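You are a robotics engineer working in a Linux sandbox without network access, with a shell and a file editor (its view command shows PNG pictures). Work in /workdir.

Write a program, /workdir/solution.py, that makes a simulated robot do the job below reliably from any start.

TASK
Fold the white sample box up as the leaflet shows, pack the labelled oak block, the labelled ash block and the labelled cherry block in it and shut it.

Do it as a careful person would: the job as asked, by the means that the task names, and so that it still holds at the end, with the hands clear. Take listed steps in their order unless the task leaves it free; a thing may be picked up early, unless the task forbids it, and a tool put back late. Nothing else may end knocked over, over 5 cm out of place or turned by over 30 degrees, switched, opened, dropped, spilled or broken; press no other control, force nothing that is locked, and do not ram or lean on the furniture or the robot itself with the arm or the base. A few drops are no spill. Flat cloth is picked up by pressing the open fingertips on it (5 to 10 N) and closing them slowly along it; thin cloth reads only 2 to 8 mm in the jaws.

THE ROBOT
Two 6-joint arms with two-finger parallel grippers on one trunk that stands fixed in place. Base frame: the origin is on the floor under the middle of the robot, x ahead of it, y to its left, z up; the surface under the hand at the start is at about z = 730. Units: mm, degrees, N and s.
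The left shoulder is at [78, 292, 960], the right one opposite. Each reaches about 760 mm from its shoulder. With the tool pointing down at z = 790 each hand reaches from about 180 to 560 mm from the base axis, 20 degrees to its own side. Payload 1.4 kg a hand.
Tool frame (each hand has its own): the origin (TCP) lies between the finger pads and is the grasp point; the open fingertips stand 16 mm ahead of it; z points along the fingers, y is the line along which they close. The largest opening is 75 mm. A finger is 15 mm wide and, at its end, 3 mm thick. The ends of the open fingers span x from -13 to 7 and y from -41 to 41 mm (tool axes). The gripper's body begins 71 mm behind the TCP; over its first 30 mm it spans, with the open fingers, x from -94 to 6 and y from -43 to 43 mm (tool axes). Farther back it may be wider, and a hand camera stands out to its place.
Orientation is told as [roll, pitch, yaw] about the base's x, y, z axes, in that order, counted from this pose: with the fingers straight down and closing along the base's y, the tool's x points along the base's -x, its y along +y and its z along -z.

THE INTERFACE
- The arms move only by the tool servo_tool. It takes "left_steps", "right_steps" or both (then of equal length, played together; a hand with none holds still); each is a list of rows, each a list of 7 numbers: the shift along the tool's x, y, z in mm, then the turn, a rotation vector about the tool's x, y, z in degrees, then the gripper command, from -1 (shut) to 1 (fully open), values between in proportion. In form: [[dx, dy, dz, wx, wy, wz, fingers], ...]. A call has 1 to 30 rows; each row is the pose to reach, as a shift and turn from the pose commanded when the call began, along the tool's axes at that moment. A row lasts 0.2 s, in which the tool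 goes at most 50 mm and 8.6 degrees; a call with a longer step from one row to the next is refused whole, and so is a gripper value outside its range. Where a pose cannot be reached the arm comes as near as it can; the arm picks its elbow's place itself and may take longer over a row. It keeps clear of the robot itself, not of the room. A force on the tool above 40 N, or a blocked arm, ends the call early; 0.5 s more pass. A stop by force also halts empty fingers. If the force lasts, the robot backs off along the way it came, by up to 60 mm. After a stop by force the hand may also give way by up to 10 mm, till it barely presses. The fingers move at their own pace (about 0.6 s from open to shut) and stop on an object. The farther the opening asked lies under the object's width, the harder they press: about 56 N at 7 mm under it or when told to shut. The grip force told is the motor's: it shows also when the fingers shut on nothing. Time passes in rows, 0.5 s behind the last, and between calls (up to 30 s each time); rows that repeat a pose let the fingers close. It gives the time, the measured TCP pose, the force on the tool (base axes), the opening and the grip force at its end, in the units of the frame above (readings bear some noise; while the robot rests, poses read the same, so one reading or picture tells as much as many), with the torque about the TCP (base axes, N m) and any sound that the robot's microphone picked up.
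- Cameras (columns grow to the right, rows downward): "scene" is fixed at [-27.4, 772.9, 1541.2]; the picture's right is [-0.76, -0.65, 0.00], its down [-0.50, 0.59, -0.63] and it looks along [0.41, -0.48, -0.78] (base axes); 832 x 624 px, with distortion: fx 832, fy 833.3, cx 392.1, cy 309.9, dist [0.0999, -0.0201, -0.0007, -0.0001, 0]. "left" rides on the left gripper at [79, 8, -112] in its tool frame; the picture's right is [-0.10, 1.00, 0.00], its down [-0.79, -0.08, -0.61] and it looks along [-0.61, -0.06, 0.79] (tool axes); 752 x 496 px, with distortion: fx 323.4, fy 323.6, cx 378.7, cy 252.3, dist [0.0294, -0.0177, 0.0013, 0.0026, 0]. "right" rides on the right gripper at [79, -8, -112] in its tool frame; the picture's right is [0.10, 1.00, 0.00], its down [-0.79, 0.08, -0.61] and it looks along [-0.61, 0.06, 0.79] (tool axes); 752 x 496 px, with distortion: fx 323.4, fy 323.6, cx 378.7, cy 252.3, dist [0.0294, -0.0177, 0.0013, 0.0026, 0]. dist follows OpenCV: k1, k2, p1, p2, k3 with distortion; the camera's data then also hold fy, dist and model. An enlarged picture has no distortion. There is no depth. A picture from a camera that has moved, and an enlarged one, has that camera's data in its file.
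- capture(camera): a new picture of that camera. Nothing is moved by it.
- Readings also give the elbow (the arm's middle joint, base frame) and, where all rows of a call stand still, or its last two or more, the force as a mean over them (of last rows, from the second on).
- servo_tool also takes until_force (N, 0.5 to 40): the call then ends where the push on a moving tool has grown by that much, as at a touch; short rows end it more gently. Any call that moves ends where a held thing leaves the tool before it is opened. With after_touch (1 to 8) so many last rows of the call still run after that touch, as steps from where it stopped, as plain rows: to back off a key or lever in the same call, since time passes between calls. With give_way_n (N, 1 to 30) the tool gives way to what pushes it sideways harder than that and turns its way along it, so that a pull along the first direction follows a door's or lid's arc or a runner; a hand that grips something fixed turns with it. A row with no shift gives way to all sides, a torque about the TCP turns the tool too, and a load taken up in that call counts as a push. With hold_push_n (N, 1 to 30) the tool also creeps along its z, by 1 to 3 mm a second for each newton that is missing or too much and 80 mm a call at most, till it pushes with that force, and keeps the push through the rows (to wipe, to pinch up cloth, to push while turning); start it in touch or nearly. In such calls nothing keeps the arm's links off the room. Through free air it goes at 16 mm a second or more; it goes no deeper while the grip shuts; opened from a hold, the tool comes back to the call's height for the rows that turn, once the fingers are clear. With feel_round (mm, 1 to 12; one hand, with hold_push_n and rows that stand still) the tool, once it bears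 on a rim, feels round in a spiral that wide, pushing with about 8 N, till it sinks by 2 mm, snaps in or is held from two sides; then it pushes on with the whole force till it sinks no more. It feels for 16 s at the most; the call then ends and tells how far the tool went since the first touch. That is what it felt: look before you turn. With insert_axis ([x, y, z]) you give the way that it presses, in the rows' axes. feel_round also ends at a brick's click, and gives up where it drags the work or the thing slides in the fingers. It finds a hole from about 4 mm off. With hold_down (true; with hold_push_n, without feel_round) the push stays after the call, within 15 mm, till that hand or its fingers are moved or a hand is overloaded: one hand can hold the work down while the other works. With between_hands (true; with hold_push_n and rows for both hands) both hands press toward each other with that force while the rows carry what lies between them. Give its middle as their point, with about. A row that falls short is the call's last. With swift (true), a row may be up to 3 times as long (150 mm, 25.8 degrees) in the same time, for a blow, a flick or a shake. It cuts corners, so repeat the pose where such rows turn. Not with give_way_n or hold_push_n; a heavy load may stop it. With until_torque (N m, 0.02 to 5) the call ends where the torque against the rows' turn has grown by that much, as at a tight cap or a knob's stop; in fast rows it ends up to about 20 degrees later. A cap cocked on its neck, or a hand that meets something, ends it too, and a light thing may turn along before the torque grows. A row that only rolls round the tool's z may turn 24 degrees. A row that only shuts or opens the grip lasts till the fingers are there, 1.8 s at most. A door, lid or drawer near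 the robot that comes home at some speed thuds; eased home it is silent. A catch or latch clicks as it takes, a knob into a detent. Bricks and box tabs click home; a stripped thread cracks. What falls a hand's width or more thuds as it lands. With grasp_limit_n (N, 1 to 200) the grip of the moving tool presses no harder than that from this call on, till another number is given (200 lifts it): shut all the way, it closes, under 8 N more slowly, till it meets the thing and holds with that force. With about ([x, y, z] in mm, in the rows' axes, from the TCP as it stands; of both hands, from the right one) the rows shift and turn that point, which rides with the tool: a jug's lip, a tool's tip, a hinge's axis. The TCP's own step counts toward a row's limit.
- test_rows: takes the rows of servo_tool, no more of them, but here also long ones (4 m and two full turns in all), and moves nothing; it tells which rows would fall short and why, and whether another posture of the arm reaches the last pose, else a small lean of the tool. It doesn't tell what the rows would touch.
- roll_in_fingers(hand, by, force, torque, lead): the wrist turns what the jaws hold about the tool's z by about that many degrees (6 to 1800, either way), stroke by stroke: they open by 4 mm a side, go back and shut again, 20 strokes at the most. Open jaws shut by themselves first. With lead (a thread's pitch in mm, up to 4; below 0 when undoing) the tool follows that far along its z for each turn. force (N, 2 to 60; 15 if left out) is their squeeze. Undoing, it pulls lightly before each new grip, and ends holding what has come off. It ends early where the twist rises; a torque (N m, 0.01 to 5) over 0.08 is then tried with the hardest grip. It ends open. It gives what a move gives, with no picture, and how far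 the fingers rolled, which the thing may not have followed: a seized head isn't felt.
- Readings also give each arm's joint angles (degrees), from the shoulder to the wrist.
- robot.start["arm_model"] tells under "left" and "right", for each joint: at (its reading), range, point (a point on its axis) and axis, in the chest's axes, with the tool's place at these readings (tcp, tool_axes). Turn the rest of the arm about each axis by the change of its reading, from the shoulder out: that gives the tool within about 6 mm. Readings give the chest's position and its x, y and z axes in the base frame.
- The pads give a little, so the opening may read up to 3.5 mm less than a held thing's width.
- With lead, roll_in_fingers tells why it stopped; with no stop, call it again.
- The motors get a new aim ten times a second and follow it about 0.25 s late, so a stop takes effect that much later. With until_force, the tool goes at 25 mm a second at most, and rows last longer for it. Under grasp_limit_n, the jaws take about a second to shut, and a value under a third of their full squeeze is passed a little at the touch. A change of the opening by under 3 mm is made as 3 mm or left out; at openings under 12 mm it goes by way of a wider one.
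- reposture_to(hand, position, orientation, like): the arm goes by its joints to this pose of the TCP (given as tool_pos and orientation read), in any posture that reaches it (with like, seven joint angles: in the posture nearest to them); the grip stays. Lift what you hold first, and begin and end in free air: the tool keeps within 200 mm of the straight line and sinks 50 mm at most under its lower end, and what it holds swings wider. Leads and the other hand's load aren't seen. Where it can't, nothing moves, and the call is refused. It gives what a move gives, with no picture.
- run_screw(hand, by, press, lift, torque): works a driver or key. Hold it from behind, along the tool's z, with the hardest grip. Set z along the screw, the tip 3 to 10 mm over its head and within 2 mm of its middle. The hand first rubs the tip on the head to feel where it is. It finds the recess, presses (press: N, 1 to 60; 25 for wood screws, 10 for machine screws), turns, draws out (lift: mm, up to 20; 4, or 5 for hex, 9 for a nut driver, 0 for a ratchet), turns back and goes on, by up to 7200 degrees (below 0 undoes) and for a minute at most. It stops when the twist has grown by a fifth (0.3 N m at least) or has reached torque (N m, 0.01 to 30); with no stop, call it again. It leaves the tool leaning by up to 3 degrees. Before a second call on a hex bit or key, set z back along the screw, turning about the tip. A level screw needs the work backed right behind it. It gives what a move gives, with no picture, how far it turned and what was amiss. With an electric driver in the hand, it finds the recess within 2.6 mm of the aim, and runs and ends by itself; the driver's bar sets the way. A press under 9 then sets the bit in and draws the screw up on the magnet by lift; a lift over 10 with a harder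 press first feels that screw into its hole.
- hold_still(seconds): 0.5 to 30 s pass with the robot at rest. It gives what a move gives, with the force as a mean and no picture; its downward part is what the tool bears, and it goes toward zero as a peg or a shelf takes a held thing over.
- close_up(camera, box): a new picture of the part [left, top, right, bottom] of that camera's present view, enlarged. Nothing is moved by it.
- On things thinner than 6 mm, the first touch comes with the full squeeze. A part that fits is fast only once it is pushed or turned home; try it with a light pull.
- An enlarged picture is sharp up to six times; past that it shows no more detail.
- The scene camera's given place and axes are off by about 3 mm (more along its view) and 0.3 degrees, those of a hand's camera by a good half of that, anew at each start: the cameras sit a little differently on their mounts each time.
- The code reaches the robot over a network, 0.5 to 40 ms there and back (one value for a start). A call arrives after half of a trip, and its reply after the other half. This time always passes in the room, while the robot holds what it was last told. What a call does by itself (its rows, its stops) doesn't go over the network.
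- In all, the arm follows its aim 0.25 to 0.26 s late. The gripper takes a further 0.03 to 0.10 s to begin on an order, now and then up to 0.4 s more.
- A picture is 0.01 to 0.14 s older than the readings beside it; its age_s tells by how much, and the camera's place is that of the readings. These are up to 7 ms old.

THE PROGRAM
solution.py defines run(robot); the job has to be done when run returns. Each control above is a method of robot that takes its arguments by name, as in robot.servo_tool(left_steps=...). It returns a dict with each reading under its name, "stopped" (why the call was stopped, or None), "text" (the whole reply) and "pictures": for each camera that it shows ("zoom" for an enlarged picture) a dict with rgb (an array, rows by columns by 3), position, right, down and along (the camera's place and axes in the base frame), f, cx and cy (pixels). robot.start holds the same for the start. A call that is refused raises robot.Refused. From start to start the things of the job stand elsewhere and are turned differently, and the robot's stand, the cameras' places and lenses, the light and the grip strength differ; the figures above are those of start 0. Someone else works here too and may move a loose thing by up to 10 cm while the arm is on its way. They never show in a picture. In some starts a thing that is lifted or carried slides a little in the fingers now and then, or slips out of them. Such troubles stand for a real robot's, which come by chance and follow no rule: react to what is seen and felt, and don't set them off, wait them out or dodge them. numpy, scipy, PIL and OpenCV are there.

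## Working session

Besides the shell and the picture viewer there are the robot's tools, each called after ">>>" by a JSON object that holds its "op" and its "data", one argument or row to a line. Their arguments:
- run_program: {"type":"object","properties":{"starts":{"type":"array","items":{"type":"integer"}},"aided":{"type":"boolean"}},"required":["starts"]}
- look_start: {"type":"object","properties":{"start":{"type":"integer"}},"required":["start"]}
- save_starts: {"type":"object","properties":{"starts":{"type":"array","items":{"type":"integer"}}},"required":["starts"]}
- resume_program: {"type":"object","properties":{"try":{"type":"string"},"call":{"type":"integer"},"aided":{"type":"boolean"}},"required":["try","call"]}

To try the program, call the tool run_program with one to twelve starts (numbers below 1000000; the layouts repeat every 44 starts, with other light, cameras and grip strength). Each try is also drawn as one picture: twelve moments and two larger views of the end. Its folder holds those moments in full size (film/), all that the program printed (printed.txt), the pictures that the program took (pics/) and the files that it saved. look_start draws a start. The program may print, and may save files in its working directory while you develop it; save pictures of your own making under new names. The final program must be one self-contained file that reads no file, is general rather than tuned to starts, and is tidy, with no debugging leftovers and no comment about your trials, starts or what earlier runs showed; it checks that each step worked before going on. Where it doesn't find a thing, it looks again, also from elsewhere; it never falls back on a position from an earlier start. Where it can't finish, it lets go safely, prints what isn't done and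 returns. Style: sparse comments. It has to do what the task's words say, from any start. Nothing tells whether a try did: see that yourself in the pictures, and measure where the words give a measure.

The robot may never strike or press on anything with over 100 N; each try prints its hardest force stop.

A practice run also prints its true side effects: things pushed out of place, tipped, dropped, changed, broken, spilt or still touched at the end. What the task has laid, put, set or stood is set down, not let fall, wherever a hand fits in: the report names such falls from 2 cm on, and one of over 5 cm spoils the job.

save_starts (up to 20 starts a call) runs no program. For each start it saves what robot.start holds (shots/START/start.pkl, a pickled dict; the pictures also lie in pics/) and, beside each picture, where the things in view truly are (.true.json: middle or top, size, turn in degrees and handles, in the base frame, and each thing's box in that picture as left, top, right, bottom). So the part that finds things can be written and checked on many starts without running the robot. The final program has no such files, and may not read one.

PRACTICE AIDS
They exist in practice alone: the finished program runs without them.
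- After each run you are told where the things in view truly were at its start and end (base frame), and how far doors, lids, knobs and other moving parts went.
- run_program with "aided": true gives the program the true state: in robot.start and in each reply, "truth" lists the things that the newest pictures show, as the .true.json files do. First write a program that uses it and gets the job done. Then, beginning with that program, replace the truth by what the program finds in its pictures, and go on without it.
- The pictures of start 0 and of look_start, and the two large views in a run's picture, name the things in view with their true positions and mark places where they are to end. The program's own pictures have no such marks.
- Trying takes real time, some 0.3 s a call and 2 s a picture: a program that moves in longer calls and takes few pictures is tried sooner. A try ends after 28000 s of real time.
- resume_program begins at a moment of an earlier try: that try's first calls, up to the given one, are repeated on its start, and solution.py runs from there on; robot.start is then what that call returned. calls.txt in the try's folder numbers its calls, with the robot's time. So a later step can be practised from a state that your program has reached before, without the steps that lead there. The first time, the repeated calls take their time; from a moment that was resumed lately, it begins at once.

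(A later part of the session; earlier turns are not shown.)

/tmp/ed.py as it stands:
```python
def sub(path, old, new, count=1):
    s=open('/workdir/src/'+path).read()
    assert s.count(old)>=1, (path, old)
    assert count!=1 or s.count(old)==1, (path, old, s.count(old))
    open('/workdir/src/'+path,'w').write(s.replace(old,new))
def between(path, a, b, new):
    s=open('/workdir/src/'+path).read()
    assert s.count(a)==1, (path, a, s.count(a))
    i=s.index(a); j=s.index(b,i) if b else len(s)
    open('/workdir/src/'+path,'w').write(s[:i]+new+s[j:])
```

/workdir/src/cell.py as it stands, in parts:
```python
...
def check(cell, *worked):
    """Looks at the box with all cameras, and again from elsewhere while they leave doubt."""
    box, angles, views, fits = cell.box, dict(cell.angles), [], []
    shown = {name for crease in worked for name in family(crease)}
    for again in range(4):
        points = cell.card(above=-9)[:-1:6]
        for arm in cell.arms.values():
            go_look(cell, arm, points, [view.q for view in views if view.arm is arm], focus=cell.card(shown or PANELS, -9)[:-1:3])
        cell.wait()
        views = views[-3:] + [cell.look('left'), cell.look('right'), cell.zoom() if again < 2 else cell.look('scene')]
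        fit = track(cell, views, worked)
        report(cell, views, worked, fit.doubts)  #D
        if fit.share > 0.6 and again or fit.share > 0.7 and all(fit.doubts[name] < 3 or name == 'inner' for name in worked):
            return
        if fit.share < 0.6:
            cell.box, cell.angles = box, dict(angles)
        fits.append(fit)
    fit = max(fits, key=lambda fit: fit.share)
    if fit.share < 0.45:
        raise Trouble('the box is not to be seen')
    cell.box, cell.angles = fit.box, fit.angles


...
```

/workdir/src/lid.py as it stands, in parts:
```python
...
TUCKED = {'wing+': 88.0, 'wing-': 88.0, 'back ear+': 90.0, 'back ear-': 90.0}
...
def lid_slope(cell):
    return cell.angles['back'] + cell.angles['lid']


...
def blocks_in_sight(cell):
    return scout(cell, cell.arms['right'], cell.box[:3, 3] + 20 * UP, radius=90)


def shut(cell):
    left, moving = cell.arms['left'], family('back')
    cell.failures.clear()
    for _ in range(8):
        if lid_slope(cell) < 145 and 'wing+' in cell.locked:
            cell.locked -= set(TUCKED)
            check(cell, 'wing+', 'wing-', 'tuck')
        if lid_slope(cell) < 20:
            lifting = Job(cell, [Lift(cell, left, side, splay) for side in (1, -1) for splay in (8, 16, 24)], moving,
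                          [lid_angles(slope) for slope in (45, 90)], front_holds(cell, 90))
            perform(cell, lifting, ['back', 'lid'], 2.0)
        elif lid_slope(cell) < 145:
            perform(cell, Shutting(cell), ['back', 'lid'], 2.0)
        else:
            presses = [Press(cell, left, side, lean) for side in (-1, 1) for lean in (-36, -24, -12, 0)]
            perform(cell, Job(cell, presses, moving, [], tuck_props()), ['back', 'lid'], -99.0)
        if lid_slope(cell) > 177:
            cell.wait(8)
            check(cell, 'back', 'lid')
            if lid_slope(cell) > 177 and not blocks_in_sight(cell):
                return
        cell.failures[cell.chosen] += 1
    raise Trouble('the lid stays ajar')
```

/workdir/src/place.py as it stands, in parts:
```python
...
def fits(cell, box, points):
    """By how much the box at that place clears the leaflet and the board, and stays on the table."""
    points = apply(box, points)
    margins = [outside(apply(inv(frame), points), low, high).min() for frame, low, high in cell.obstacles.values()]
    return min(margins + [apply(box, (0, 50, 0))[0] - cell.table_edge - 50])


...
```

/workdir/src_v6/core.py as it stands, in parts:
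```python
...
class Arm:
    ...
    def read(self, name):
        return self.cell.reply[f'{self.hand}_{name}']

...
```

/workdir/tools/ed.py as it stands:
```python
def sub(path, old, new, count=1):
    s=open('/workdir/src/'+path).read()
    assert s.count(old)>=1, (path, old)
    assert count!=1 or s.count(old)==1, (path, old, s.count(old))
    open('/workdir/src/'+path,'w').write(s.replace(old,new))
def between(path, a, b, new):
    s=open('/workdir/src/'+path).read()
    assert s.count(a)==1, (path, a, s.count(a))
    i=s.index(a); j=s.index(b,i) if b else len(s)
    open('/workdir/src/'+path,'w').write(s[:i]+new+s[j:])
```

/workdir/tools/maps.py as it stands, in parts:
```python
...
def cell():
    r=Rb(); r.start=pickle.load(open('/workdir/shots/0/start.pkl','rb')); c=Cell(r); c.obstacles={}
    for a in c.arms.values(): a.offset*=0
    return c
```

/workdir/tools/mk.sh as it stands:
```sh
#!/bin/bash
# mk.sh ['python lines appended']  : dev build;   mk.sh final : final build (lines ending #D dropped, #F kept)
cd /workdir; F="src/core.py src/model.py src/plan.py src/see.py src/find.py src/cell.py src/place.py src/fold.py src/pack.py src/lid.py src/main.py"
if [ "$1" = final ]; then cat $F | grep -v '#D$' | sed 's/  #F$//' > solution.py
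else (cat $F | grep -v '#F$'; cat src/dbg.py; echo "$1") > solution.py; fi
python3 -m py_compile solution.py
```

```bash
cd /workdir; cat > /tmp/e3.py <<'E'
exec(open('/workdir/tools/ed.py').read())
sub('cell.py',"box, angles, views, fits = cell.box","box, angles, views, tries = cell.box")
sub('cell.py',"        fits.append(fit)\n    fit = max(fits,","        tries.append(fit)\n    fit = max(tries,")
sub('lid.py',"""        if lid_slope(cell) < 145 and 'wing+' in cell.locked:
            cell.locked -= set(TUCKED)
            check(cell, 'wing+', 'wing-', 'tuck')
""","")
sub('lid.py',"""            if lid_slope(cell) > 177 and not blocks_in_sight(cell):
                return
""","""        if lid_slope(cell) > 177 and not blocks_in_sight(cell):
            return
        if 'wing+' in cell.locked and not 145 < lid_slope(cell) < 177:
            cell.locked -= set(TUCKED)
            check(cell, *moving)
""")
E
python3 /tmp/e3.py; tools/mk.sh; time timeout 570 tools/fakes.sh 0 3 5 8 14 16 17 19 23 26 34 41
```

```text
0 OK;3 OK;5 OK;8 OK;14 OK;16 OK;17 OK;19 OK;23 OK;26 OK;34 OK;41 OK;
real	6m29.632s
user	11m29.996s
sys	1m3.475s
```

```bash
cd /workdir; for s in 0 3 5 8 14 16 17 19 23 26 34 41; do echo "== $s: $(grep -E ' DO |drag |slide' /tmp/fake/$s/log.txt | awk '/DO/{for(i=1;i<=NF;i++) if($i=="score") printf "%s:%s ", $3, $(i+1)} /drag /{printf "[%s] ", $0}' | cut -c1-420) carries $(grep -c carry /tmp/fake/$s/log.txt) $(grep -c TROUBLE /tmp/fake/$s/log.txt)"; done; grep -h -E 'DO (Lift|Push|Crease|Ear back ear\+)' /tmp/fake/{0,3,16,19,8}/log.txt | cut -c1-170
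```

```text
== 0: Pinch:19 Pinch:19 Nip:27 Tilt:23 Pinch:22 Pinch:22 Nip:24 Tilt:18 Ear:25 Ear:13 Ear:9 Ear:17 FrontPinch:7 Raise:8 Crease:17 Roll:17 Pinch:16 Pinch:16 Nip:27 Pinch:25 Pinch:25 Nip:25 Pinch:27 Pinch:27 Nip:27 Hook:21 Put:18 Lift:9 Push:21  carries 8 0
== 3: Pinch:19 Pinch:19 Nip:27 Tilt:26 Pinch:22 Pinch:22 Nip:24 Tilt:21 Ear:26 Ear:9 Ear:25 Ear:15 FrontPinch:12 Raise:24 Crease:23 Roll:18 Pinch:23 Pinch:23 Nip:28 Pinch:19 Pinch:19 Nip:27 Pinch:27 Pinch:27 Nip:27 Hook:23 Put:24 Lift:6 Push:24  carries 7 0
== 5: Pinch:25 Pinch:25 Nip:27 Tilt:19 Pinch:17 Pinch:17 Nip:25 Tilt:26 Ear:26 Ear:16 Ear:12 Ear:11 FrontPinch:12 Raise:24 Crease:23 Roll:18 Pinch:23 Pinch:23 Nip:28 Pinch:19 Pinch:19 Nip:27 Pinch:27 Pinch:27 Nip:27 Hook:27 Put:24 [421    drag [ 0.3 -0.2 -0.9] 50.0 [-0. -0.  9.]] [445    drag [ 0.6 -0.1 -0.8] 50.0 [0. 0. 9.]] [453    drag [ 0.4 -0.2 -0.9] 50.0 [-0.  0.  9.]] Lift:14 Push:24  carries 4 0
== 8: Pinch:21 Pinch:21 Nip:28 Tilt:23 Pinch:24 Pinch:24 Nip:25 Tilt:23 Ear:25 Ear:9 Ear:25 Ear:15 FrontPinch:-2 Raise:0 Crease:16 Roll:18 Pinch:21 Pinch:21 Nip:27 Pinch:22 Pinch:22 Nip:23 Pinch:27 Pinch:27 Nip:27 Hook:19 Put:18 Lift:10 Push:21  carries 7 0
== 14: Pinch:21 Pinch:21 Nip:26 Tilt:21 Pinch:16 Pinch:16 Nip:27 Tilt:27 Ear:19 Ear:16 Ear:23 Ear:18 FrontPinch:8 Raise:8 Crease:20 Roll:12 Pinch:21 Pinch:21 Nip:27 Pinch:21 Pinch:21 Nip:26 Pinch:24 Pinch:24 Nip:25 Hook:20 Put:22 [502    drag [ 0.3 -0.  -0.9] 50.0 [-0.  0.  9.]] Lift:3 Push:22  carries 9 0
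== 16: Pinch:17 Pinch:18 Nip:23 Tilt:21 Pinch:17 Pinch:17 Nip:24 Tilt:25 Ear:23 Ear:16 Ear:12 Ear:11 FrontPinch:12 Raise:24 Crease:23 Roll:18 Pinch:24 Pinch:24 Nip:27 Pinch:17 Pinch:18 Nip:24 Pinch:26 Pinch:26 Nip:26 Hook:24 Put:24 [459    drag [ 0.5 -0.1 -0.9] 50.0 [ 0. -0.  9.]] [467    drag [ 0.2 -0.1 -1. ] 50.0 [-0.  0.  9.]] Lift:14 Push:24  carries 6 0
== 17: Pinch:13 Pinch:13 Nip:19 Tilt:17 Pinch:5 Pinch:5 Nip:18 Tilt:24 Ear:24 Ear:17 Ear:24 Ear:15 FrontPinch:12 Raise:22 Crease:23 Roll:18 Pinch:21 Pinch:21 Nip:26 Pinch:17 Pinch:17 Nip:21 Pinch:26 Pinch:26 Nip:26 Hook:24 Put:23 [451    drag [ 0.8  0.1 -0.6] 16.0 [-32.  -0.   9.]] Lift:14 Push:23  carries 5 0
== 19: Pinch:27 Pinch:27 Nip:28 Tilt:28 Pinch:8 Pinch:8 Nip:13 Tilt:19 Ear:25 Ear:23 Ear:26 Ear:20 FrontPinch:12 Raise:23 Crease:23 Roll:10 Pinch:23 Pinch:23 Nip:28 Pinch:21 Pinch:21 Nip:27 Pinch:27 Pinch:27 Nip:27 Hook:26 Put:24 Lift:8 Push:24  carries 6 0
== 23: Pinch:20 Pinch:20 Nip:24 Tilt:21 Pinch:18 Pinch:18 Nip:21 Tilt:24 Ear:23 Ear:16 Ear:12 Ear:9 FrontPinch:12 Raise:24 Crease:23 Roll:18 Pinch:21 Pinch:21 Nip:26 Pinch:21 Pinch:21 Nip:26 Pinch:24 Pinch:24 Nip:25 Hook:21 Put:24 Lift:14 Push:24  carries 7 0
== 26: Pinch:21 Pinch:21 Nip:27 Tilt:20 Pinch:13 Pinch:13 Nip:27 Tilt:27 Ear:24 Ear:23 Ear:27 Ear:18 FrontPinch:9 Raise:9 Crease:23 Roll:11 Pinch:15 Pinch:15 Nip:27 Pinch:26 Pinch:26 Nip:27 Pinch:27 Pinch:27 Nip:27 Hook:27 Put:25 [496    drag [ 0.6  0.3 -0.8] 16.0 [16. -0.  9.]] Lift:24 Push:25  carries 9 0
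== 34: Pinch:17 Pinch:18 Nip:27 Tilt:27 Pinch:19 Pinch:20 Nip:24 Tilt:19 Ear:26 Ear:7 Ear:26 Ear:15 FrontPinch:12 Raise:14 Crease:23 Roll:18 Pinch:22 Pinch:22 Nip:28 Pinch:21 Pinch:21 Nip:27 Pinch:27 Pinch:27 Nip:27 Hook:26 Put:22 [472    drag [ 0.4 -0.1 -0.9] 50.0 [-0.  0.  9.]] Lift:3 Push:22  carries 7 0
== 41: Pinch:19 Pinch:19 Nip:24 Tilt:9 Pinch:17 Pinch:17 Nip:24 Tilt:25 Ear:23 Ear:16 Ear:12 Ear:8 FrontPinch:12 Raise:12 Crease:23 Roll:18 Pinch:23 Pinch:23 Nip:28 Pinch:19 Pinch:20 Nip:21 Pinch:27 Pinch:27 Nip:27 Hook:27 Put:7 [422    drag [ 0.3 -0.  -0.9] 50.0 [-0. -0.  9.]] [445    drag [ 0.5  0.3 -0.8] 50.0 [ 0. -9.  9.]] [453    drag [ 0.4 -0.  -0.9] 50.0 [-0.  0.  9.]] Lift:20 Push:7  carries 4 0
120 DO Ear back ear+ left [-1.0, 0.0] score 25 hold [ -60. -165.] [ 0.  0. -1.] -12.0 at [360. 200.  27.]
249 DO Crease front right [0.0, 1.0, 0.0, 0.0] score 17 hold [ 0. 65.] [ 0.4 -0.4 -0.8] -14.0 at [330. 200.  -9.]
493 DO Lift  left [1.0, 8.0] score 9 hold [ 25.  -83.2] [ 0.4 -0.  -0.9] -5.0 at [360. 150. -18.]
508 DO Push  left [-1.0, -36.0] score 21 hold [ 55.  -83.2] [ 0.  0. -1.] -5.0 hold [ 45.  -69.4] [-0.3  0.6 -0.8] -1.0 at [360. 150. -18.]
119 DO Ear back ear+ left [-1.0, 0.0] score 26 hold [ -60. -165.] [ 0.  0. -1.] -12.0 at [375. 200.  27.]
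236 DO Crease front right [-15.0, 1.0, 0.0, 0.0] score 23 hold [ 0. 65.] [ 0.4 -0.1 -0.9] -14.0 at [435.  25.   9.]
527 DO Lift  left [1.0, 8.0] score 6 hold [-25.  -83.2] [ 0.2 -0.  -1. ] -5.0 at [375. 125. -18.]
543 DO Push  left [-1.0, -36.0] score 24 hold [ 55.  -83.2] [ 0.  0. -1.] -5.0 hold [ 45.  -69.4] [-0.3  0.6 -0.8] -1.0 at [375. 125. -18.]
116 DO Ear back ear+ left [-1.0, 0.0] score 23 hold [ -60. -165.] [ 0.  0. -1.] -12.0 at [450. 125.  27.]
221 DO Crease front right [0.0, 1.0, 0.0, 0.0] score 23 hold [ 0. 65.] [ 0.  -0.6 -0.8] -14.0 at [390.  75.   9.]
490 DO Lift  left [-1.0, 8.0] score 14 hold [ 55.  -83.2] [ 0.  0. -1.] -5.0 at [420.  75. -18.]
505 DO Push  left [-1.0, -36.0] score 24 hold [ 25.  -83.2] [ 0.  0. -1.] -5.0 hold [ 45.  -69.4] [-0.2  0.4 -0.9] -1.0 at [420.  75. -18.]
110 DO Ear back ear+ left [-1.0, 0.0] score 25 hold [ -60. -165.] [ 0.  0. -1.] -12.0 at [330. 150.  27.]
238 DO Crease front right [0.0, 1.0, 0.0, 0.0] score 23 hold [ 0. 65.] [ 0.  -0.6 -0.8] -14.0 at [360. 100.  18.]
474 DO Lift  left [1.0, 8.0] score 8 hold [-25.  -83.2] [ 0.  0. -1.] -5.0 at [360. 100. -18.]
489 DO Push  left [-1.0, -36.0] score 24 hold [ 55.  -83.2] [ 0.  0. -1.] -5.0 hold [ 45.  -69.4] [-0.3  0.6 -0.8] -1.0 at [360. 100. -18.]
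119 DO Ear back ear+ left [-1.0, 0.0] score 25 hold [ -60. -165.] [ 0.  0. -1.] -12.0 at [360. 200.  36.]
237 DO Crease front right [0.0, -1.0, -10.0, 0.0] score 16 hold [ 0. 65.] [ 0.4 -0.4 -0.8] -14.0 at [345. 225.  -9.]
508 DO Lift  left [1.0, 8.0] score 10 hold [ 25.  -83.2] [ 0.4 -0.  -0.9] -5.0 at [360. 150. -18.]
524 DO Push  left [-1.0, -36.0] score 21 hold [ 55.  -83.2] [ 0.  0. -1.] -5.0 hold [ 45.  -69.4] [-0.3  0.6 -0.8] -1.0 at [360. 150. -18.]
```

```bash
cd /workdir; rm -rf src_v7; cp -r src src_v7; tools/mk.sh
```

```text
(no output)
```

>>> {"op": "run_program", "data": {
  "starts": [5,8,11,16,41,17,14,26,20,28,33,40],
  "aided": true
}}

```text
start 5: the program ran to its end; ended at 1620 s after 1018 calls; force stops 0; side effects: none; picture: runs/090_start5/film.png
truly, at the start (base frame, mm): white sample box middle [422.0, 60.0, 731.0], turned 0.0 degrees; labelled oak block middle [519.0, -283.0, 751.0], turned -100.0 degrees; white sample box inside top [422.0, 61.0, 733.0], turned 0.0 degrees; labelled ash block middle [597.0, -298.0, 751.0], turned -100.0 degrees; labelled cherry block middle [676.0, -312.0, 751.0], turned -100.0 degrees; white sample box left side middle [301.0, 59.0, 731.0], turned to 0.0 degrees (shut 90.0, open 0.0); white sample box left front ear middle [302.0, -54.0, 731.0], turned to -0.0 degrees (shut 90.0, open 0.0); white sample box left back ear middle [300.0, 169.0, 731.0], turned to 0.0 degrees (shut 90.0, open 0.0); white sample box front wall middle [423.0, -51.0, 731.0], turned to -0.0 degrees (shut 90.0, open 0.0); white sample box wall top middle [423.0, -79.0, 731.0], turned to -0.0 degrees (shut 90.0, open 0.0); white sample box back wall middle [421.0, 170.0, 731.0], turned to -0.0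 degrees (shut 90.0, open 0.0); white sample box inner wall middle [423.0, -105.0, 731.0], turned to -0.0 degrees (shut 90.0, open 0.0); white sample box left lid wing middle [309.0, 278.0, 731.0], turned to 0.0 degrees (shut 90.0, open 0.0); white sample box right side middle [542.0, 61.0, 731.0], turned to 0.0 degrees (shut 90.0, open 0.0); white sample box lid middle [420.0, 276.0, 731.0], turned to 0.0 degrees (shut 90.0, open 0.0); white sample box right front ear middle [543.0, -52.0, 731.0], turned to -0.0 degrees (shut 90.0, open 0.0)
truly, at the end (base frame, mm): white sample box middle [412.0, 55.0, 731.0], turned -14.0 degrees; white sample box left back ear middle [364.0, 151.0, 756.0], turned to 93.5 degrees (shut 90.0, open 0.0); white sample box back wall middle [433.0, 139.0, 756.0], turned to 90.6 degrees (shut 90.0, open 0.0); white sample box left lid wing middle [322.0, 80.0, 757.0], turned to 87.8 degrees (shut 90.0, open 0.0); white sample box left side middle [318.0, 79.0, 756.0], turned to 89.6 degrees (shut 90.0, open 0.0); order board middle [597.0, -297.0, 736.0], turned -101.0 degrees; white sample box right back ear middle [499.0, 118.0, 756.0], turned to 91.4 degrees (shut 90.0, open 0.0); white sample box lid middle [413.0, 60.0, 776.0], turned to 92.1 degrees (shut 90.0, open 0.0); white sample box wall top middle [391.0, -26.0, 780.0], turned to 90.1 degrees (shut 90.0, open 0.0)
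truly, parts that move: white sample box left side turns from 90 (shut) to 0 (open) degrees: 0 at the start, 0 to 139.7 on the way, 89.6 at the end; white sample box left front ear turns from 90 (shut) to 0 (open) degrees: -0 at the start, -7.5 to 131.1 on the way, 89.6 at the end; white sample box left back ear turns from 90 (shut) to 0 (open) degrees: 0 at the start, -7.7 to 164.7 on the way, 93.5 at the end; white sample box front wall turns from 90 (shut) to 0 (open) degrees: -0 at the start, -0.1 to 92.1 on the way, 89.4 at the end; white sample box wall top turns from 90 (shut) to 0 (open) degrees: -0 at the start, -0.7 to 97.2 on the way, 90.1 at the end; white sample box back wall turns from 90 (shut) to 0 (open) degrees: -0 at the start, -1.4 to 90.6 on the way, 90.6 at the end; white sample box inner wall turns from 90 (shut) to 0 (open) degrees: -0 at the start, -0 to 110 on the way, 89 at the end; white sample box left lid wing turns from 90 (shut) to 0 (open) degrees: 0 at the start, 0 to 107.2 on the way, 87.8 at the end
The box is folded, packed and shut.

start 8: the program ran to its end; ended at 2069 s after 1242 calls; force stops 1, the hardest at 40 N; side effects: none; picture: runs/090_start8/film.png
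truly, at the start (base frame, mm): white sample box middle [311.0, 240.0, 731.0], turned 4.0 degrees; labelled oak block middle [283.0, -43.0, 751.0], turned -160.0 degrees; white sample box inside top [311.0, 242.0, 733.0], turned 4.0 degrees; labelled ash block middle [309.0, -119.0, 751.0], turned -160.0 degrees; labelled cherry block middle [336.0, -194.0, 751.0], turned -160.0 degrees; order board middle [309.0, -119.0, 736.0], turned -160.0 degrees; white sample box inner wall middle [322.0, 75.0, 731.0], turned to -0.0 degrees (shut 90.0, open 0.0); white sample box front wall middle [318.0, 129.0, 731.0], turned to -0.0 degrees (shut 90.0, open 0.0); white sample box wall top middle [320.0, 102.0, 731.0], turned to -0.0 degrees (shut 90.0, open 0.0); white sample box left front ear middle [198.0, 120.0, 731.0], turned to -0.0 degrees (shut 90.0, open 0.0); white sample box left side middle [190.0, 232.0, 731.0], turned to 0.0 degrees (shut 90.0, open 0.0); white sample box right front ear middle [439.0, 136.0, 731.0], turned to -0.0 degrees (shut 90.0, open 0.0); white sample box right side middle [431.0, 248.0, 731.0], turned to 0.0 degrees (shut 90.0, open 0.0); white sample box back wall middle [304.0, 350.0, 731.0], turned to -0.0 degrees (shut 90.0, open 0.0); white sample box left back ear middle [183.0, 342.0, 731.0], turned to 0.0 degrees (shut 90.0, open 0.0); white sample box right back ear middle [424.0, 358.0, 731.0], turned to 0.0 degrees (shut 90.0, open 0.0)
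truly, at the end (base frame, mm): white sample box middle [346.0, 153.0, 731.0], turned -13.0 degrees; white sample box left back ear middle [296.0, 248.0, 756.0], turned to 94.1 degrees (shut 90.0, open 0.0); white sample box back wall middle [365.0, 237.0, 756.0], turned to 90.6 degrees (shut 90.0, open 0.0); white sample box lid middle [347.0, 158.0, 776.0], turned to 92.1 degrees (shut 90.0, open 0.0); white sample box left lid wing middle [256.0, 176.0, 757.0], turned to 87.8 degrees (shut 90.0, open 0.0); white sample box left side middle [252.0, 174.0, 756.0], turned to 89.7 degrees (shut 90.0, open 0.0); order board middle [310.0, -119.0, 736.0], turned -160.0 degrees; white sample box right side middle [441.0, 132.0, 756.0], turned to 89.6 degrees (shut 90.0, open 0.0); white sample box wall top middle [328.0, 72.0, 780.0], turned to 84.2 degrees (shut 90.0, open 0.0); white sample box lid flap middle [331.0, 84.0, 753.0], turned to 102.7 degrees (shut 90.0, open 0.0); box leaflet middle [663.0, 255.0, 863.0], turned -95.0 degrees; white sample box inner wall middle [329.0, 75.0, 757.0], turned to 94.9 degrees (shut 90.0, open 0.0); white sample box front wall middle [327.0, 69.0, 756.0], turned to 89.4 degrees (shut 90.0, open 0.0)
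truly, parts that move: white sample box inner wall turns from 90 (shut) to 0 (open) degrees: -0 at the start, -0 to 123.3 on the way, 94.9 at the end; white sample box front wall turns from 90 (shut) to 0 (open) degrees: -0 at the start, -2.6 to 91.5 on the way, 89.4 at the end; white sample box wall top turns from 90 (shut) to 0 (open) degrees: -0 at the start, -1.6 to 90 on the way, 84.2 at the end; white sample box left front ear turns from 90 (shut) to 0 (open) degrees: -0 at the start, -11.6 to 131.1 on the way, 89.6 at the end; white sample box left side turns from 90 (shut) to 0 (open) degrees: 0 at the start, 0 to 141.6 on the way, 89.7 at the end; white sample box right front ear turns from 90 (shut) to 0 (open) degrees: -0 at the start, -14.6 to 126.3 on the way, 89.6 at the end; white sample box right side turns from 90 (shut) to 0 (open) degrees: 0 at the start, 0 to 143 on the way, 89.6 at the end; white sample box back wall turns from 90 (shut) to 0 (open) degrees: -0 at the start, -1.4 to 90.7 on the way, 90.6 at the end
The box is folded, packed and shut.

start 11: the program ran to its end; ended at 1919 s after 1168 calls; force stops 0; side effects: none; picture: runs/090_start11/film.png
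truly, at the start (base frame, mm): white sample box middle [392.0, 182.0, 731.0], turned -3.0 degrees; labelled oak block middle [292.0, -133.0, 751.0], turned -157.0 degrees; white sample box inside top [392.0, 184.0, 733.0], turned -3.0 degrees; labelled ash block middle [323.0, -207.0, 751.0], turned -157.0 degrees; labelled cherry block middle [354.0, -280.0, 751.0], turned -157.0 degrees; white sample box left side middle [271.0, 189.0, 731.0], turned to 0.0 degrees (shut 90.0, open 0.0); white sample box front wall middle [385.0, 72.0, 731.0], turned to -0.0 degrees (shut 90.0, open 0.0); white sample box back wall middle [398.0, 293.0, 731.0], turned to -0.0 degrees (shut 90.0, open 0.0); white sample box wall top middle [384.0, 44.0, 731.0], turned to -0.0 degrees (shut 90.0, open 0.0); white sample box left front ear middle [265.0, 77.0, 731.0], turned to -0.0 degrees (shut 90.0, open 0.0); white sample box left back ear middle [278.0, 299.0, 731.0], turned to 0.0 degrees (shut 90.0, open 0.0); white sample box right side middle [512.0, 175.0, 731.0], turned to 0.0 degrees (shut 90.0, open 0.0); white sample box inner wall middle [382.0, 18.0, 731.0], turned to 0.0 degrees (shut 90.0, open 0.0); order board middle [323.0, -207.0, 736.0], turned -157.0 degrees; white sample box right front ear middle [506.0, 63.0, 731.0], turned to -0.0 degrees (shut 90.0, open 0.0); white sample box right back ear middle [518.0, 286.0, 731.0], turned to 0.0 degrees (shut 90.0, open 0.0)
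truly, at the end (base frame, mm): white sample box middle [410.0, 97.0, 731.0], turned -11.0 degrees; order board middle [323.0, -207.0, 736.0], turned -157.0 degrees; white sample box left back ear middle [357.0, 190.0, 756.0], turned to 94.4 degrees (shut 90.0, open 0.0); white sample box back wall middle [427.0, 181.0, 756.0], turned to 90.6 degrees (shut 90.0, open 0.0); white sample box left lid wing middle [319.0, 117.0, 757.0], turned to 87.8 degrees (shut 90.0, open 0.0); white sample box left side middle [315.0, 116.0, 756.0], turned to 89.7 degrees (shut 90.0, open 0.0); white sample box lid middle [411.0, 101.0, 776.0], turned to 92.1 degrees (shut 90.0, open 0.0); green t-shirt middle [545.0, 255.0, 693.0], its own corners (two of the hem, then the upper outer ends) [[178.0, 6.0, 693.0], [178.0, 504.0, 693.0], [728.0, 617.0, 692.0], [727.0, -107.0, 692.0]], the middle of its top edge [858.0, 255.0, 693.0], 100% lying open; white sample box right lid wing middle [501.0, 81.0, 757.0], turned to 87.8 degrees (shut 90.0, open 0.0)
truly, parts that move: white sample box left side turns from 90 (shut) to 0 (open) degrees: 0 at the start, 0 to 140.5 on the way, 89.7 at the end; white sample box front wall turns from 90 (shut) to 0 (open) degrees: -0 at the start, -3.5 to 91.7 on the way, 89.4 at the end; white sample box back wall turns from 90 (shut) to 0 (open) degrees: -0 at the start, -2 to 90.7 on the way, 90.6 at the end; white sample box wall top turns from 90 (shut) to 0 (open) degrees: -0 at the start, -0.4 to 90.8 on the way, 86.7 at the end; white sample box left front ear turns from 90 (shut) to 0 (open) degrees: -0 at the start, -9.3 to 131.3 on the way, 89.6 at the end; white sample box left back ear turns from 90 (shut) to 0 (open) degrees: 0 at the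 start, -9.6 to 164.3 on the way, 94.4 at the end; white sample box right side turns from 90 (shut) to 0 (open) degrees: 0 at the start, 0 to 143.2 on the way, 89.6 at the end; white sample box inner wall turns from 90 (shut) to 0 (open) degrees: 0 at the start, 0 to 110.9 on the way, 92.4 at the end
The box is folded, packed and shut.

start 16: the program ran to its end; ended at 1801 s after 1043 calls; force stops 0; side effects: sample box right dust is still touched; picture: runs/090_start16/film.png
truly, at the start (base frame, mm): white sample box middle [502.0, 134.0, 731.0], turned 4.0 degrees; labelled oak block middle [493.0, -286.0, 751.0], turned -83.0 degrees; white sample box inside top [502.0, 135.0, 733.0], turned 4.0 degrees; labelled ash block middle [572.0, -276.0, 751.0], turned -83.0 degrees; labelled cherry block middle [652.0, -266.0, 751.0], turned -83.0 degrees; white sample box left side middle [381.0, 125.0, 731.0], turned to 0.0 degrees (shut 90.0, open 0.0); white sample box left front ear middle [390.0, 13.0, 731.0], turned to -0.0 degrees (shut 90.0, open 0.0); white sample box left back ear middle [374.0, 235.0, 731.0], turned to 0.0 degrees (shut 90.0, open 0.0); white sample box front wall middle [510.0, 23.0, 731.0], turned to -0.0 degrees (shut 90.0, open 0.0); white sample box wall top middle [512.0, -4.0, 731.0], turned to -0.0 degrees (shut 90.0, open 0.0); white sample box back wall middle [494.0, 244.0, 731.0], turned to -0.0 degrees (shut 90.0, open 0.0); white sample box inner wall middle [514.0, -31.0, 731.0], turned to -0.0 degrees (shut 90.0, open 0.0); white sample box left lid wing middle [376.0, 344.0, 731.0], turned to 0.0 degrees (shut 90.0, open 0.0); white sample box lid middle [486.0, 349.0, 731.0], turned to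 0.0 degrees (shut 90.0, open 0.0); white sample box right side middle [622.0, 142.0, 731.0], turned to 0.0 degrees (shut 90.0, open 0.0); white sample box right front ear middle [630.0, 30.0, 731.0], turned to -0.0 degrees (shut 90.0, open 0.0)
truly, at the end (base frame, mm): white sample box middle [295.0, 227.0, 761.0], turned 8.0 degrees; labelled oak block middle [309.0, 205.0, 765.0], turned 97.0 degrees; white sample box inside top [295.0, 229.0, 763.0], turned 8.0 degrees; labelled ash block middle [226.0, 193.0, 776.0], turned 97.0 degrees; labelled cherry block middle [268.0, 199.0, 770.0], turned -83.0 degrees; white sample box right lid wing middle [366.0, 407.0, 872.0], turned to -125.1 degrees (shut 90.0, open 0.0); white sample box lid middle [289.0, 381.0, 887.0], turned to 2.2 degrees (shut 90.0, open 0.0); white sample box lid flap middle [295.0, 406.0, 963.0], turned to 101.6 degrees (shut 90.0, open 0.0); white sample box right back ear middle [357.0, 315.0, 792.0], turned to 88.4 degrees (shut 90.0, open 0.0); white sample box back wall middle [285.0, 325.0, 798.0], turned to 45.3 degrees (shut 90.0, open 0.0); white sample box left lid wing middle [200.0, 354.0, 911.0], turned to 85.2 degrees (shut 90.0, open 0.0); white sample box left back ear middle [220.0, 293.0, 809.0], turned to 92.6 degrees (shut 90.0, open 0.0); white sample box right side middle [393.0, 237.0, 772.0], turned to 89.7 degrees (shut 90.0, open 0.0); white sample box right front ear middle [374.0, 152.0, 759.0], turned to 89.6 degrees (shut 90.0, open 0.0); white sample box wall top middle [312.0, 137.0, 792.0], turned to 78.2 degrees (shut 90.0, open 0.0); white sample box front wall middle [308.0, 139.0, 767.0], turned to 89.5 degrees (shut 90.0, open 0.0)
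truly, parts that move: white sample box left side turns from 90 (shut) to 0 (open) degrees: 0 at the start, 0 to 140.5 on the way, 89.5 at the end; white sample box left front ear turns from 90 (shut) to 0 (open) degrees: -0 at the start, -9.1 to 131.2 on the way, 89.6 at the end; white sample box left back ear turns from 90 (shut) to 0 (open) degrees: 0 at the start, -9.4 to 164.6 on the way, 92.6 at the end; white sample box front wall turns from 90 (shut) to 0 (open) degrees: -0 at the start, -0.9 to 91.7 on the way, 89.5 at the end; white sample box wall top turns from 90 (shut) to 0 (open) degrees: -0 at the start, -0.6 to 80.7 on the way, 78.2 at the end; white sample box back wall turns from 90 (shut) to 0 (open) degrees: -0 at the start, -1.6 to 77.5 on the way, 45.3 at the end; white sample box inner wall turns from 90 (shut) to 0 (open) degrees: -0 at the start, -0 to 120.3 on the way, 100.8 at the end; white sample box left lid wing turns from 90 (shut) to 0 (open) degrees: 0 at the start, 0 to 137.2 on the way, 85.2 at the end
  return _methods._mean(a, axis=axis, dtype=dtype,
  ret = ret.dtype.type(ret / rcount)
  File "solution.py", line 1168, in check
    fit = track(cell, views, worked)
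  File "solution.py", line 982, in track
    refine(cell, views, (3, 2), {}, names=names)
    ~~~~~~^^^^^^^^^^^^^^^^^^^^^^^^^^^^^^^^^^^^^^
  File "solution.py", line 848, in refine
    error, pull, weight, scale = view.misfits(edges, slack)
                                 ~~~~~~~~~~~~^^^^^^^^^^^^^^
  File "solution.py", line 776, in misfits
    steps = np.linspace(-1, 1, int(np.median(reach)) * 4 + 9) * 1.5 * reach
                               ~~~^^^^^^^^^^^^^^^^^^
ValueError: cannot convert float NaN to integer

start 41: the program ran to its end; ended at 1679 s after 1049 calls; force stops 1, the hardest at 40 N; side effects: none; picture: runs/090_start41/film.png
truly, at the start (base frame, mm): white sample box middle [458.0, 119.0, 731.0], turned 7.0 degrees; labelled oak block middle [520.0, -187.0, 751.0], turned -61.0 degrees; white sample box inside top [458.0, 121.0, 733.0], turned 7.0 degrees; labelled ash block middle [590.0, -148.0, 751.0], turned -61.0 degrees; labelled cherry block middle [660.0, -110.0, 751.0], turned -61.0 degrees; white sample box left side middle [338.0, 103.0, 731.0], turned to 0.0 degrees (shut 90.0, open 0.0); white sample box left back ear middle [324.0, 213.0, 731.0], turned to 0.0 degrees (shut 90.0, open 0.0); white sample box left front ear middle [353.0, -8.0, 731.0], turned to -0.0 degrees (shut 90.0, open 0.0); white sample box back wall middle [443.0, 229.0, 731.0], turned to -0.0 degrees (shut 90.0, open 0.0); white sample box front wall middle [472.0, 9.0, 731.0], turned to -0.0 degrees (shut 90.0, open 0.0); white sample box left lid wing middle [320.0, 322.0, 731.0], turned to 0.0 degrees (shut 90.0, open 0.0); white sample box wall top middle [476.0, -18.0, 731.0], turned to -0.0 degrees (shut 90.0, open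 0.0); white sample box inner wall middle [479.0, -45.0, 731.0], turned to 0.0 degrees (shut 90.0, open 0.0); white sample box lid middle [430.0, 333.0, 731.0], turned to 0.0 degrees (shut 90.0, open 0.0); white sample box right side middle [577.0, 135.0, 731.0], turned to 0.0 degrees (shut 90.0, open 0.0); white sample box right back ear middle [563.0, 244.0, 731.0], turned to 0.0 degrees (shut 90.0, open 0.0)
truly, at the end (base frame, mm): white sample box middle [405.0, 69.0, 731.0], turned -14.0 degrees; white sample box left back ear middle [357.0, 165.0, 756.0], turned to 93.1 degrees (shut 90.0, open 0.0); white sample box back wall middle [425.0, 153.0, 756.0], turned to 90.5 degrees (shut 90.0, open 0.0); white sample box left lid wing middle [315.0, 93.0, 757.0], turned to 87.8 degrees (shut 90.0, open 0.0); white sample box left side middle [311.0, 92.0, 756.0], turned to 89.6 degrees (shut 90.0, open 0.0); white sample box lid middle [406.0, 73.0, 776.0], turned to 92.2 degrees (shut 90.0, open 0.0); white sample box wall top middle [385.0, -12.0, 780.0], turned to 81.6 degrees (shut 90.0, open 0.0)
truly, parts that move: white sample box left side turns from 90 (shut) to 0 (open) degrees: 0 at the start, 0 to 140.1 on the way, 89.6 at the end; white sample box left back ear turns from 90 (shut) to 0 (open) degrees: 0 at the start, -8.7 to 164.4 on the way, 93.1 at the end; white sample box left front ear turns from 90 (shut) to 0 (open) degrees: -0 at the start, -8.4 to 131.1 on the way, 89.6 at the end; white sample box back wall turns from 90 (shut) to 0 (open) degrees: -0 at the start, -1 to 90.6 on the way, 90.5 at the end; white sample box front wall turns from 90 (shut) to 0 (open) degrees: -0 at the start, -0.7 to 91.6 on the way, 89.5 at the end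; white sample box left lid wing turns from 90 (shut) to 0 (open) degrees: 0 at the start, 0 to 107.9 on the way, 87.8 at the end; white sample box wall top turns from 90 (shut) to 0 (open) degrees: -0 at the start, -0.4 to 85.4 on the way, 81.6 at the end; white sample box inner wall turns from 90 (shut) to 0 (open) degrees: 0 at the start, 0 to 115.5 on the way, 97.4 at the end
The box is folded, packed and shut.

start 17: the program ran to its end; ended at 1946 s after 1177 calls; force stops 0; side effects: none; picture: runs/090_start17/film.png
truly, at the start (base frame, mm): white sample box middle [469.0, 211.0, 731.0], turned 22.0 degrees; labelled oak block middle [742.0, -149.0, 751.0], turned 66.0 degrees; white sample box inside top [468.0, 213.0, 733.0], turned 22.0 degrees; labelled ash block middle [669.0, -116.0, 751.0], turned 66.0 degrees; labelled cherry block middle [596.0, -84.0, 751.0], turned 66.0 degrees; white sample box left side middle [357.0, 166.0, 731.0], turned to 0.0 degrees (shut 90.0, open 0.0); white sample box left back ear middle [316.0, 268.0, 731.0], turned to 0.0 degrees (shut 90.0, open 0.0); white sample box left front ear middle [399.0, 61.0, 731.0], turned to -0.0 degrees (shut 90.0, open 0.0); white sample box back wall middle [427.0, 314.0, 731.0], turned to -0.0 degrees (shut 90.0, open 0.0); white sample box left lid wing middle [284.0, 373.0, 731.0], turned to 0.0 degrees (shut 90.0, open 0.0); white sample box inner wall middle [531.0, 58.0, 731.0], turned to -0.0 degrees (shut 90.0, open 0.0); white sample box front wall middle [510.0, 108.0, 731.0], turned to -0.0 degrees (shut 90.0, open 0.0); white sample box wall top middle [521.0, 83.0, 731.0], turned to -0.0 degrees (shut 90.0, open 0.0); white sample box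 lid middle [387.0, 411.0, 731.0], turned to -0.0 degrees (shut 90.0, open 0.0); order board middle [669.0, -116.0, 736.0], turned 66.0 degrees; white sample box right side middle [581.0, 256.0, 731.0], turned to 0.0 degrees (shut 90.0, open 0.0)
truly, at the end (base frame, mm): white sample box middle [424.0, 32.0, 731.0], turned -15.0 degrees; white sample box left back ear middle [377.0, 129.0, 756.0], turned to 92.4 degrees (shut 90.0, open 0.0); white sample box back wall middle [446.0, 116.0, 756.0], turned to 90.5 degrees (shut 90.0, open 0.0); white sample box wall top middle [402.0, -49.0, 780.0], turned to 88.1 degrees (shut 90.0, open 0.0); white sample box left lid wing middle [335.0, 58.0, 757.0], turned to 87.8 degrees (shut 90.0, open 0.0); white sample box left side middle [330.0, 57.0, 756.0], turned to 89.6 degrees (shut 90.0, open 0.0); white sample box front wall middle [401.0, -52.0, 756.0], turned to 89.4 degrees (shut 90.0, open 0.0); white sample box inner wall middle [403.0, -45.0, 756.0], turned to 91.0 degrees (shut 90.0, open 0.0); white sample box lid middle [425.0, 37.0, 776.0], turned to 92.2 degrees (shut 90.0, open 0.0)
truly, parts that move: white sample box left side turns from 90 (shut) to 0 (open) degrees: 0 at the start, 0 to 139.6 on the way, 89.6 at the end; white sample box left back ear turns from 90 (shut) to 0 (open) degrees: 0 at the start, -7.6 to 164.5 on the way, 92.4 at the end; white sample box left front ear turns from 90 (shut) to 0 (open) degrees: -0 at the start, -7.3 to 131 on the way, 89.6 at the end; white sample box back wall turns from 90 (shut) to 0 (open) degrees: -0 at the start, -1.5 to 90.6 on the way, 90.5 at the end; white sample box left lid wing turns from 90 (shut) to 0 (open) degrees: 0 at the start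, 0 to 106.1 on the way, 87.8 at the end; white sample box inner wall turns from 90 (shut) to 0 (open) degrees: -0 at the start, -0 to 109.2 on the way, 91 at the end; white sample box front wall turns from 90 (shut) to 0 (open) degrees: -0 at the start, -4.8 to 92.2 on the way, 89.4 at the end; white sample box wall top turns from 90 (shut) to 0 (open) degrees: -0 at the start, -0.2 to 93.3 on the way, 88.1 at the end
The box is folded, packed and shut.

start 14: the program ran to its end; ended at 2101 s after 1231 calls; force stops 5, the hardest at 48 N; side effects: none; picture: runs/090_start14/film.png
truly, at the start (base frame, mm): white sample box middle [465.0, 184.0, 731.0], turned -15.0 degrees; labelled oak block middle [567.0, -89.0, 751.0], turned 105.0 degrees; white sample box inside top [465.0, 185.0, 733.0], turned -15.0 degrees; labelled ash block middle [490.0, -110.0, 751.0], turned 105.0 degrees; labelled cherry block middle [413.0, -131.0, 751.0], turned 105.0 degrees; white sample box left side middle [348.0, 215.0, 731.0], turned to 0.0 degrees (shut 90.0, open 0.0); white sample box left front ear middle [319.0, 107.0, 731.0], turned to -0.0 degrees (shut 90.0, open 0.0); white sample box left back ear middle [377.0, 322.0, 731.0], turned to 0.0 degrees (shut 90.0, open 0.0); white sample box front wall middle [436.0, 77.0, 731.0], turned to -0.0 degrees (shut 90.0, open 0.0); white sample box wall top middle [429.0, 50.0, 731.0], turned to -0.0 degrees (shut 90.0, open 0.0); white sample box back wall middle [494.0, 291.0, 731.0], turned to -0.0 degrees (shut 90.0, open 0.0); white sample box inner wall middle [422.0, 24.0, 731.0], turned to 0.0 degrees (shut 90.0, open 0.0); order board middle [490.0, -110.0, 736.0], turned 105.0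 degrees; white sample box left lid wing middle [415.0, 424.0, 731.0], turned to 0.0 degrees (shut 90.0, open 0.0); white sample box right side middle [581.0, 152.0, 731.0], turned to 0.0 degrees (shut 90.0, open 0.0); white sample box right front ear middle [552.0, 44.0, 731.0], turned to -0.0 degrees (shut 90.0, open 0.0)
truly, at the end (base frame, mm): white sample box middle [393.0, 97.0, 731.0], turned -14.0 degrees; white sample box back wall middle [413.0, 181.0, 756.0], turned to 90.5 degrees (shut 90.0, open 0.0); white sample box left lid wing middle [303.0, 121.0, 757.0], turned to 87.8 degrees (shut 90.0, open 0.0); white sample box left side middle [299.0, 120.0, 756.0], turned to 89.5 degrees (shut 90.0, open 0.0); white sample box lid middle [394.0, 101.0, 776.0], turned to 92.2 degrees (shut 90.0, open 0.0); order board middle [491.0, -112.0, 736.0], turned 105.0 degrees; white sample box right lid wing middle [484.0, 77.0, 757.0], turned to 87.8 degrees (shut 90.0, open 0.0); white sample box right side middle [487.0, 74.0, 756.0], turned to 89.5 degrees (shut 90.0, open 0.0); white sample box left front ear middle [308.0, 32.0, 756.0], turned to 89.6 degrees (shut 90.0, open 0.0); white sample box wall top middle [373.0, 16.0, 779.0], turned to 90.8 degrees (shut 90.0, open 0.0)
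truly, parts that move: white sample box left side turns from 90 (shut) to 0 (open) degrees: 0 at the start, 0 to 140.5 on the way, 89.5 at the end; white sample box left front ear turns from 90 (shut) to 0 (open) degrees: -0 at the start, -9.2 to 131 on the way, 89.6 at the end; white sample box left back ear turns from 90 (shut) to 0 (open) degrees: 0 at the start, -9.5 to 164 on the way, 91.3 at the end; white sample box front wall turns from 90 (shut) to 0 (open) degrees: -0 at the start, -5.8 to 91.6 on the way, 89.4 at the end; white sample box wall top turns from 90 (shut) to 0 (open) degrees: -0 at the start, -0.9 to 94 on the way, 90.8 at the end; white sample box back wall turns from 90 (shut) to 0 (open) degrees: -0 at the start, -1.5 to 90.6 on the way, 90.5 at the end; white sample box inner wall turns from 90 (shut) to 0 (open) degrees: 0 at the start, 0 to 109.6 on the way, 88.4 at the end; white sample box left lid wing turns from 90 (shut) to 0 (open) degrees: 0 at the start, 0 to 108 on the way, 87.8 at the end
The box is folded, packed and shut.

start 26: the program ran to its end; ended at 2385 s after 1469 calls; force stops 1, the hardest at 60 N; side effects: none; picture: runs/090_start26/film.png
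truly, at the start (base frame, mm): white sample box middle [493.0, 233.0, 731.0], turned -5.0 degrees; labelled oak block middle [675.0, -79.0, 751.0], turned 159.0 degrees; white sample box inside top [493.0, 235.0, 733.0], turned -5.0 degrees; labelled ash block middle [647.0, -154.0, 751.0], turned 159.0 degrees; labelled cherry block middle [619.0, -228.0, 751.0], turned 159.0 degrees; white sample box left side middle [372.0, 244.0, 731.0], turned to 0.0 degrees (shut 90.0, open 0.0); white sample box left front ear middle [362.0, 133.0, 731.0], turned to -0.0 degrees (shut 90.0, open 0.0); white sample box left back ear middle [383.0, 354.0, 731.0], turned to 0.0 degrees (shut 90.0, open 0.0); white sample box front wall middle [482.0, 123.0, 731.0], turned to -0.0 degrees (shut 90.0, open 0.0); white sample box wall top middle [479.0, 95.0, 731.0], turned to -0.0 degrees (shut 90.0, open 0.0); white sample box inner wall middle [477.0, 69.0, 731.0], turned to -0.0 degrees (shut 90.0, open 0.0); white sample box back wall middle [503.0, 343.0, 731.0], turned to -0.0 degrees (shut 90.0, open 0.0); white sample box left lid wing middle [403.0, 462.0, 731.0], turned to 0.0 degrees (shut 90.0, open 0.0); white sample box right side middle [613.0, 222.0, 731.0], turned to 0.0 degrees (shut 90.0, open 0.0); white sample box right front ear middle [602.0, 110.0, 731.0], turned to -0.0 degrees (shut 90.0, open 0.0); white sample box lid middle [513.0, 448.0, 731.0], turned to 0.0 degrees (shut 90.0, open 0.0)
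truly, at the end (base frame, mm): white sample box middle [400.0, 82.0, 731.0], turned -12.0 degrees; white sample box left back ear middle [349.0, 177.0, 756.0], turned to 92.1 degrees (shut 90.0, open 0.0); white sample box back wall middle [418.0, 167.0, 756.0], turned to 90.5 degrees (shut 90.0, open 0.0); white sample box left lid wing middle [310.0, 103.0, 757.0], turned to 87.8 degrees (shut 90.0, open 0.0); white sample box left side middle [305.0, 102.0, 756.0], turned to 89.7 degrees (shut 90.0, open 0.0); white sample box lid middle [401.0, 86.0, 776.0], turned to 92.2 degrees (shut 90.0, open 0.0)
truly, parts that move: white sample box left side turns from 90 (shut) to 0 (open) degrees: 0 at the start, 0 to 141.1 on the way, 89.7 at the end; white sample box left front ear turns from 90 (shut) to 0 (open) degrees: -0 at the start, -10.6 to 131.2 on the way, 89.6 at the end; white sample box left back ear turns from 90 (shut) to 0 (open) degrees: 0 at the start, -10.8 to 164 on the way, 92.1 at the end; white sample box front wall turns from 90 (shut) to 0 (open) degrees: -0 at the start, -2.6 to 91.7 on the way, 89.4 at the end; white sample box wall top turns from 90 (shut) to 0 (open) degrees: -0 at the start, -0.6 to 89.3 on the way, 85.1 at the end; white sample box inner wall turns from 90 (shut) to 0 (open) degrees: -0 at the start, -2.8 to 121.5 on the way, 94.1 at the end; white sample box back wall turns from 90 (shut) to 0 (open) degrees: -0 at the start, -1.2 to 90.6 on the way, 90.5 at the end; white sample box left lid wing turns from 90 (shut) to 0 (open) degrees: 0 at the start, 0 to 108.2 on the way, 87.8 at the end
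The box is folded, packed and shut.

start 20: the program ran to its end; ended at 1920 s after 1135 calls; force stops 1, the hardest at 40 N; side effects: none; picture: runs/090_start20/film.png
truly, at the start (base frame, mm): white sample box middle [384.0, 238.0, 731.0], turned 5.0 degrees; labelled oak block middle [434.0, -90.0, 751.0], turned -147.0 degrees; white sample box inside top [383.0, 240.0, 733.0], turned 5.0 degrees; labelled ash block middle [477.0, -157.0, 751.0], turned -147.0 degrees; labelled cherry block middle [521.0, -223.0, 751.0], turned -147.0 degrees; white sample box left front ear middle [274.0, 114.0, 731.0], turned to -0.0 degrees (shut 90.0, open 0.0); white sample box left side middle [263.0, 226.0, 731.0], turned to 0.0 degrees (shut 90.0, open 0.0); white sample box front wall middle [394.0, 128.0, 731.0], turned to -0.0 degrees (shut 90.0, open 0.0); white sample box wall top middle [397.0, 100.0, 731.0], turned to -0.0 degrees (shut 90.0, open 0.0); white sample box inner wall middle [399.0, 74.0, 731.0], turned to 0.0 degrees (shut 90.0, open 0.0); white sample box left back ear middle [253.0, 336.0, 731.0], turned to 0.0 degrees (shut 90.0, open 0.0); white sample box back wall middle [373.0, 348.0, 731.0], turned to -0.0 degrees (shut 90.0, open 0.0); white sample box right front ear middle [514.0, 137.0, 731.0], turned to -0.0 degrees (shut 90.0, open 0.0); white sample box right side middle [504.0, 249.0, 731.0], turned to 0.0 degrees (shut 90.0, open 0.0); white sample box right back ear middle [493.0, 359.0, 731.0], turned to 0.0 degrees (shut 90.0, open 0.0); white sample box left lid wing middle [253.0, 446.0, 731.0], turned to 0.0 degrees (shut 90.0, open 0.0)
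truly, at the end (base frame, mm): white sample box middle [372.0, 103.0, 731.0], turned -8.0 degrees; white sample box left back ear middle [313.0, 192.0, 756.0], turned to 95.0 degrees (shut 90.0, open 0.0); white sample box back wall middle [383.0, 188.0, 756.0], turned to 90.5 degrees (shut 90.0, open 0.0); white sample box lid middle [372.0, 107.0, 776.0], turned to 92.1 degrees (shut 90.0, open 0.0); white sample box left lid wing middle [280.0, 117.0, 757.0], turned to 87.8 degrees (shut 90.0, open 0.0); white sample box left side middle [276.0, 116.0, 756.0], turned to 89.7 degrees (shut 90.0, open 0.0); order board middle [477.0, -156.0, 736.0], turned -147.0 degrees; green t-shirt middle [545.0, 305.0, 693.0], its own corners (two of the hem, then the upper outer ends) [[178.0, 56.0, 693.0], [178.0, 554.0, 693.0], [728.0, 667.0, 692.0], [727.0, -57.0, 692.0]], the middle of its top edge [858.0, 305.0, 693.0], 100% lying open; white sample box right lid wing middle [464.0, 92.0, 757.0], turned to 87.8 degrees (shut 90.0, open 0.0); white sample box right side middle [467.0, 90.0, 756.0], turned to 90.1 degrees (shut 90.0, open 0.0); box leaflet middle [709.0, 355.0, 863.0], turned -87.0 degrees; white sample box wall top middle [360.0, 20.0, 780.0], turned to 90.3 degrees (shut 90.0, open 0.0)
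truly, parts that move: white sample box left front ear turns from 90 (shut) to 0 (open) degrees: -0 at the start, -10.4 to 131.2 on the way, 89.6 at the end; white sample box left side turns from 90 (shut) to 0 (open) degrees: 0 at the start, 0 to 141 on the way, 89.7 at the end; white sample box front wall turns from 90 (shut) to 0 (open) degrees: -0 at the start, -3.4 to 91.7 on the way, 89.4 at the end; white sample box wall top turns from 90 (shut) to 0 (open) degrees: -0 at the start, -0.6 to 97 on the way, 90.3 at the end; white sample box inner wall turns from 90 (shut) to 0 (open) degrees: 0 at the start, 0 to 109.4 on the way, 88.9 at the end; white sample box left back ear turns from 90 (shut) to 0 (open) degrees: 0 at the start, -10.6 to 164.9 on the way, 95 at the end; white sample box back wall turns from 90 (shut) to 0 (open) degrees: -0 at the start, -1.4 to 90.6 on the way, 90.5 at the end; white sample box right front ear turns from 90 (shut) to 0 (open) degrees: -0 at the start, -17.5 to 128 on the way, 89.6 at the end
The box is folded, packed and shut.

start 28: the program ran to its end; ended at 2441 s after 1474 calls; force stops 1, the hardest at 40 N; side effects: none; picture: runs/090_start28/film.png
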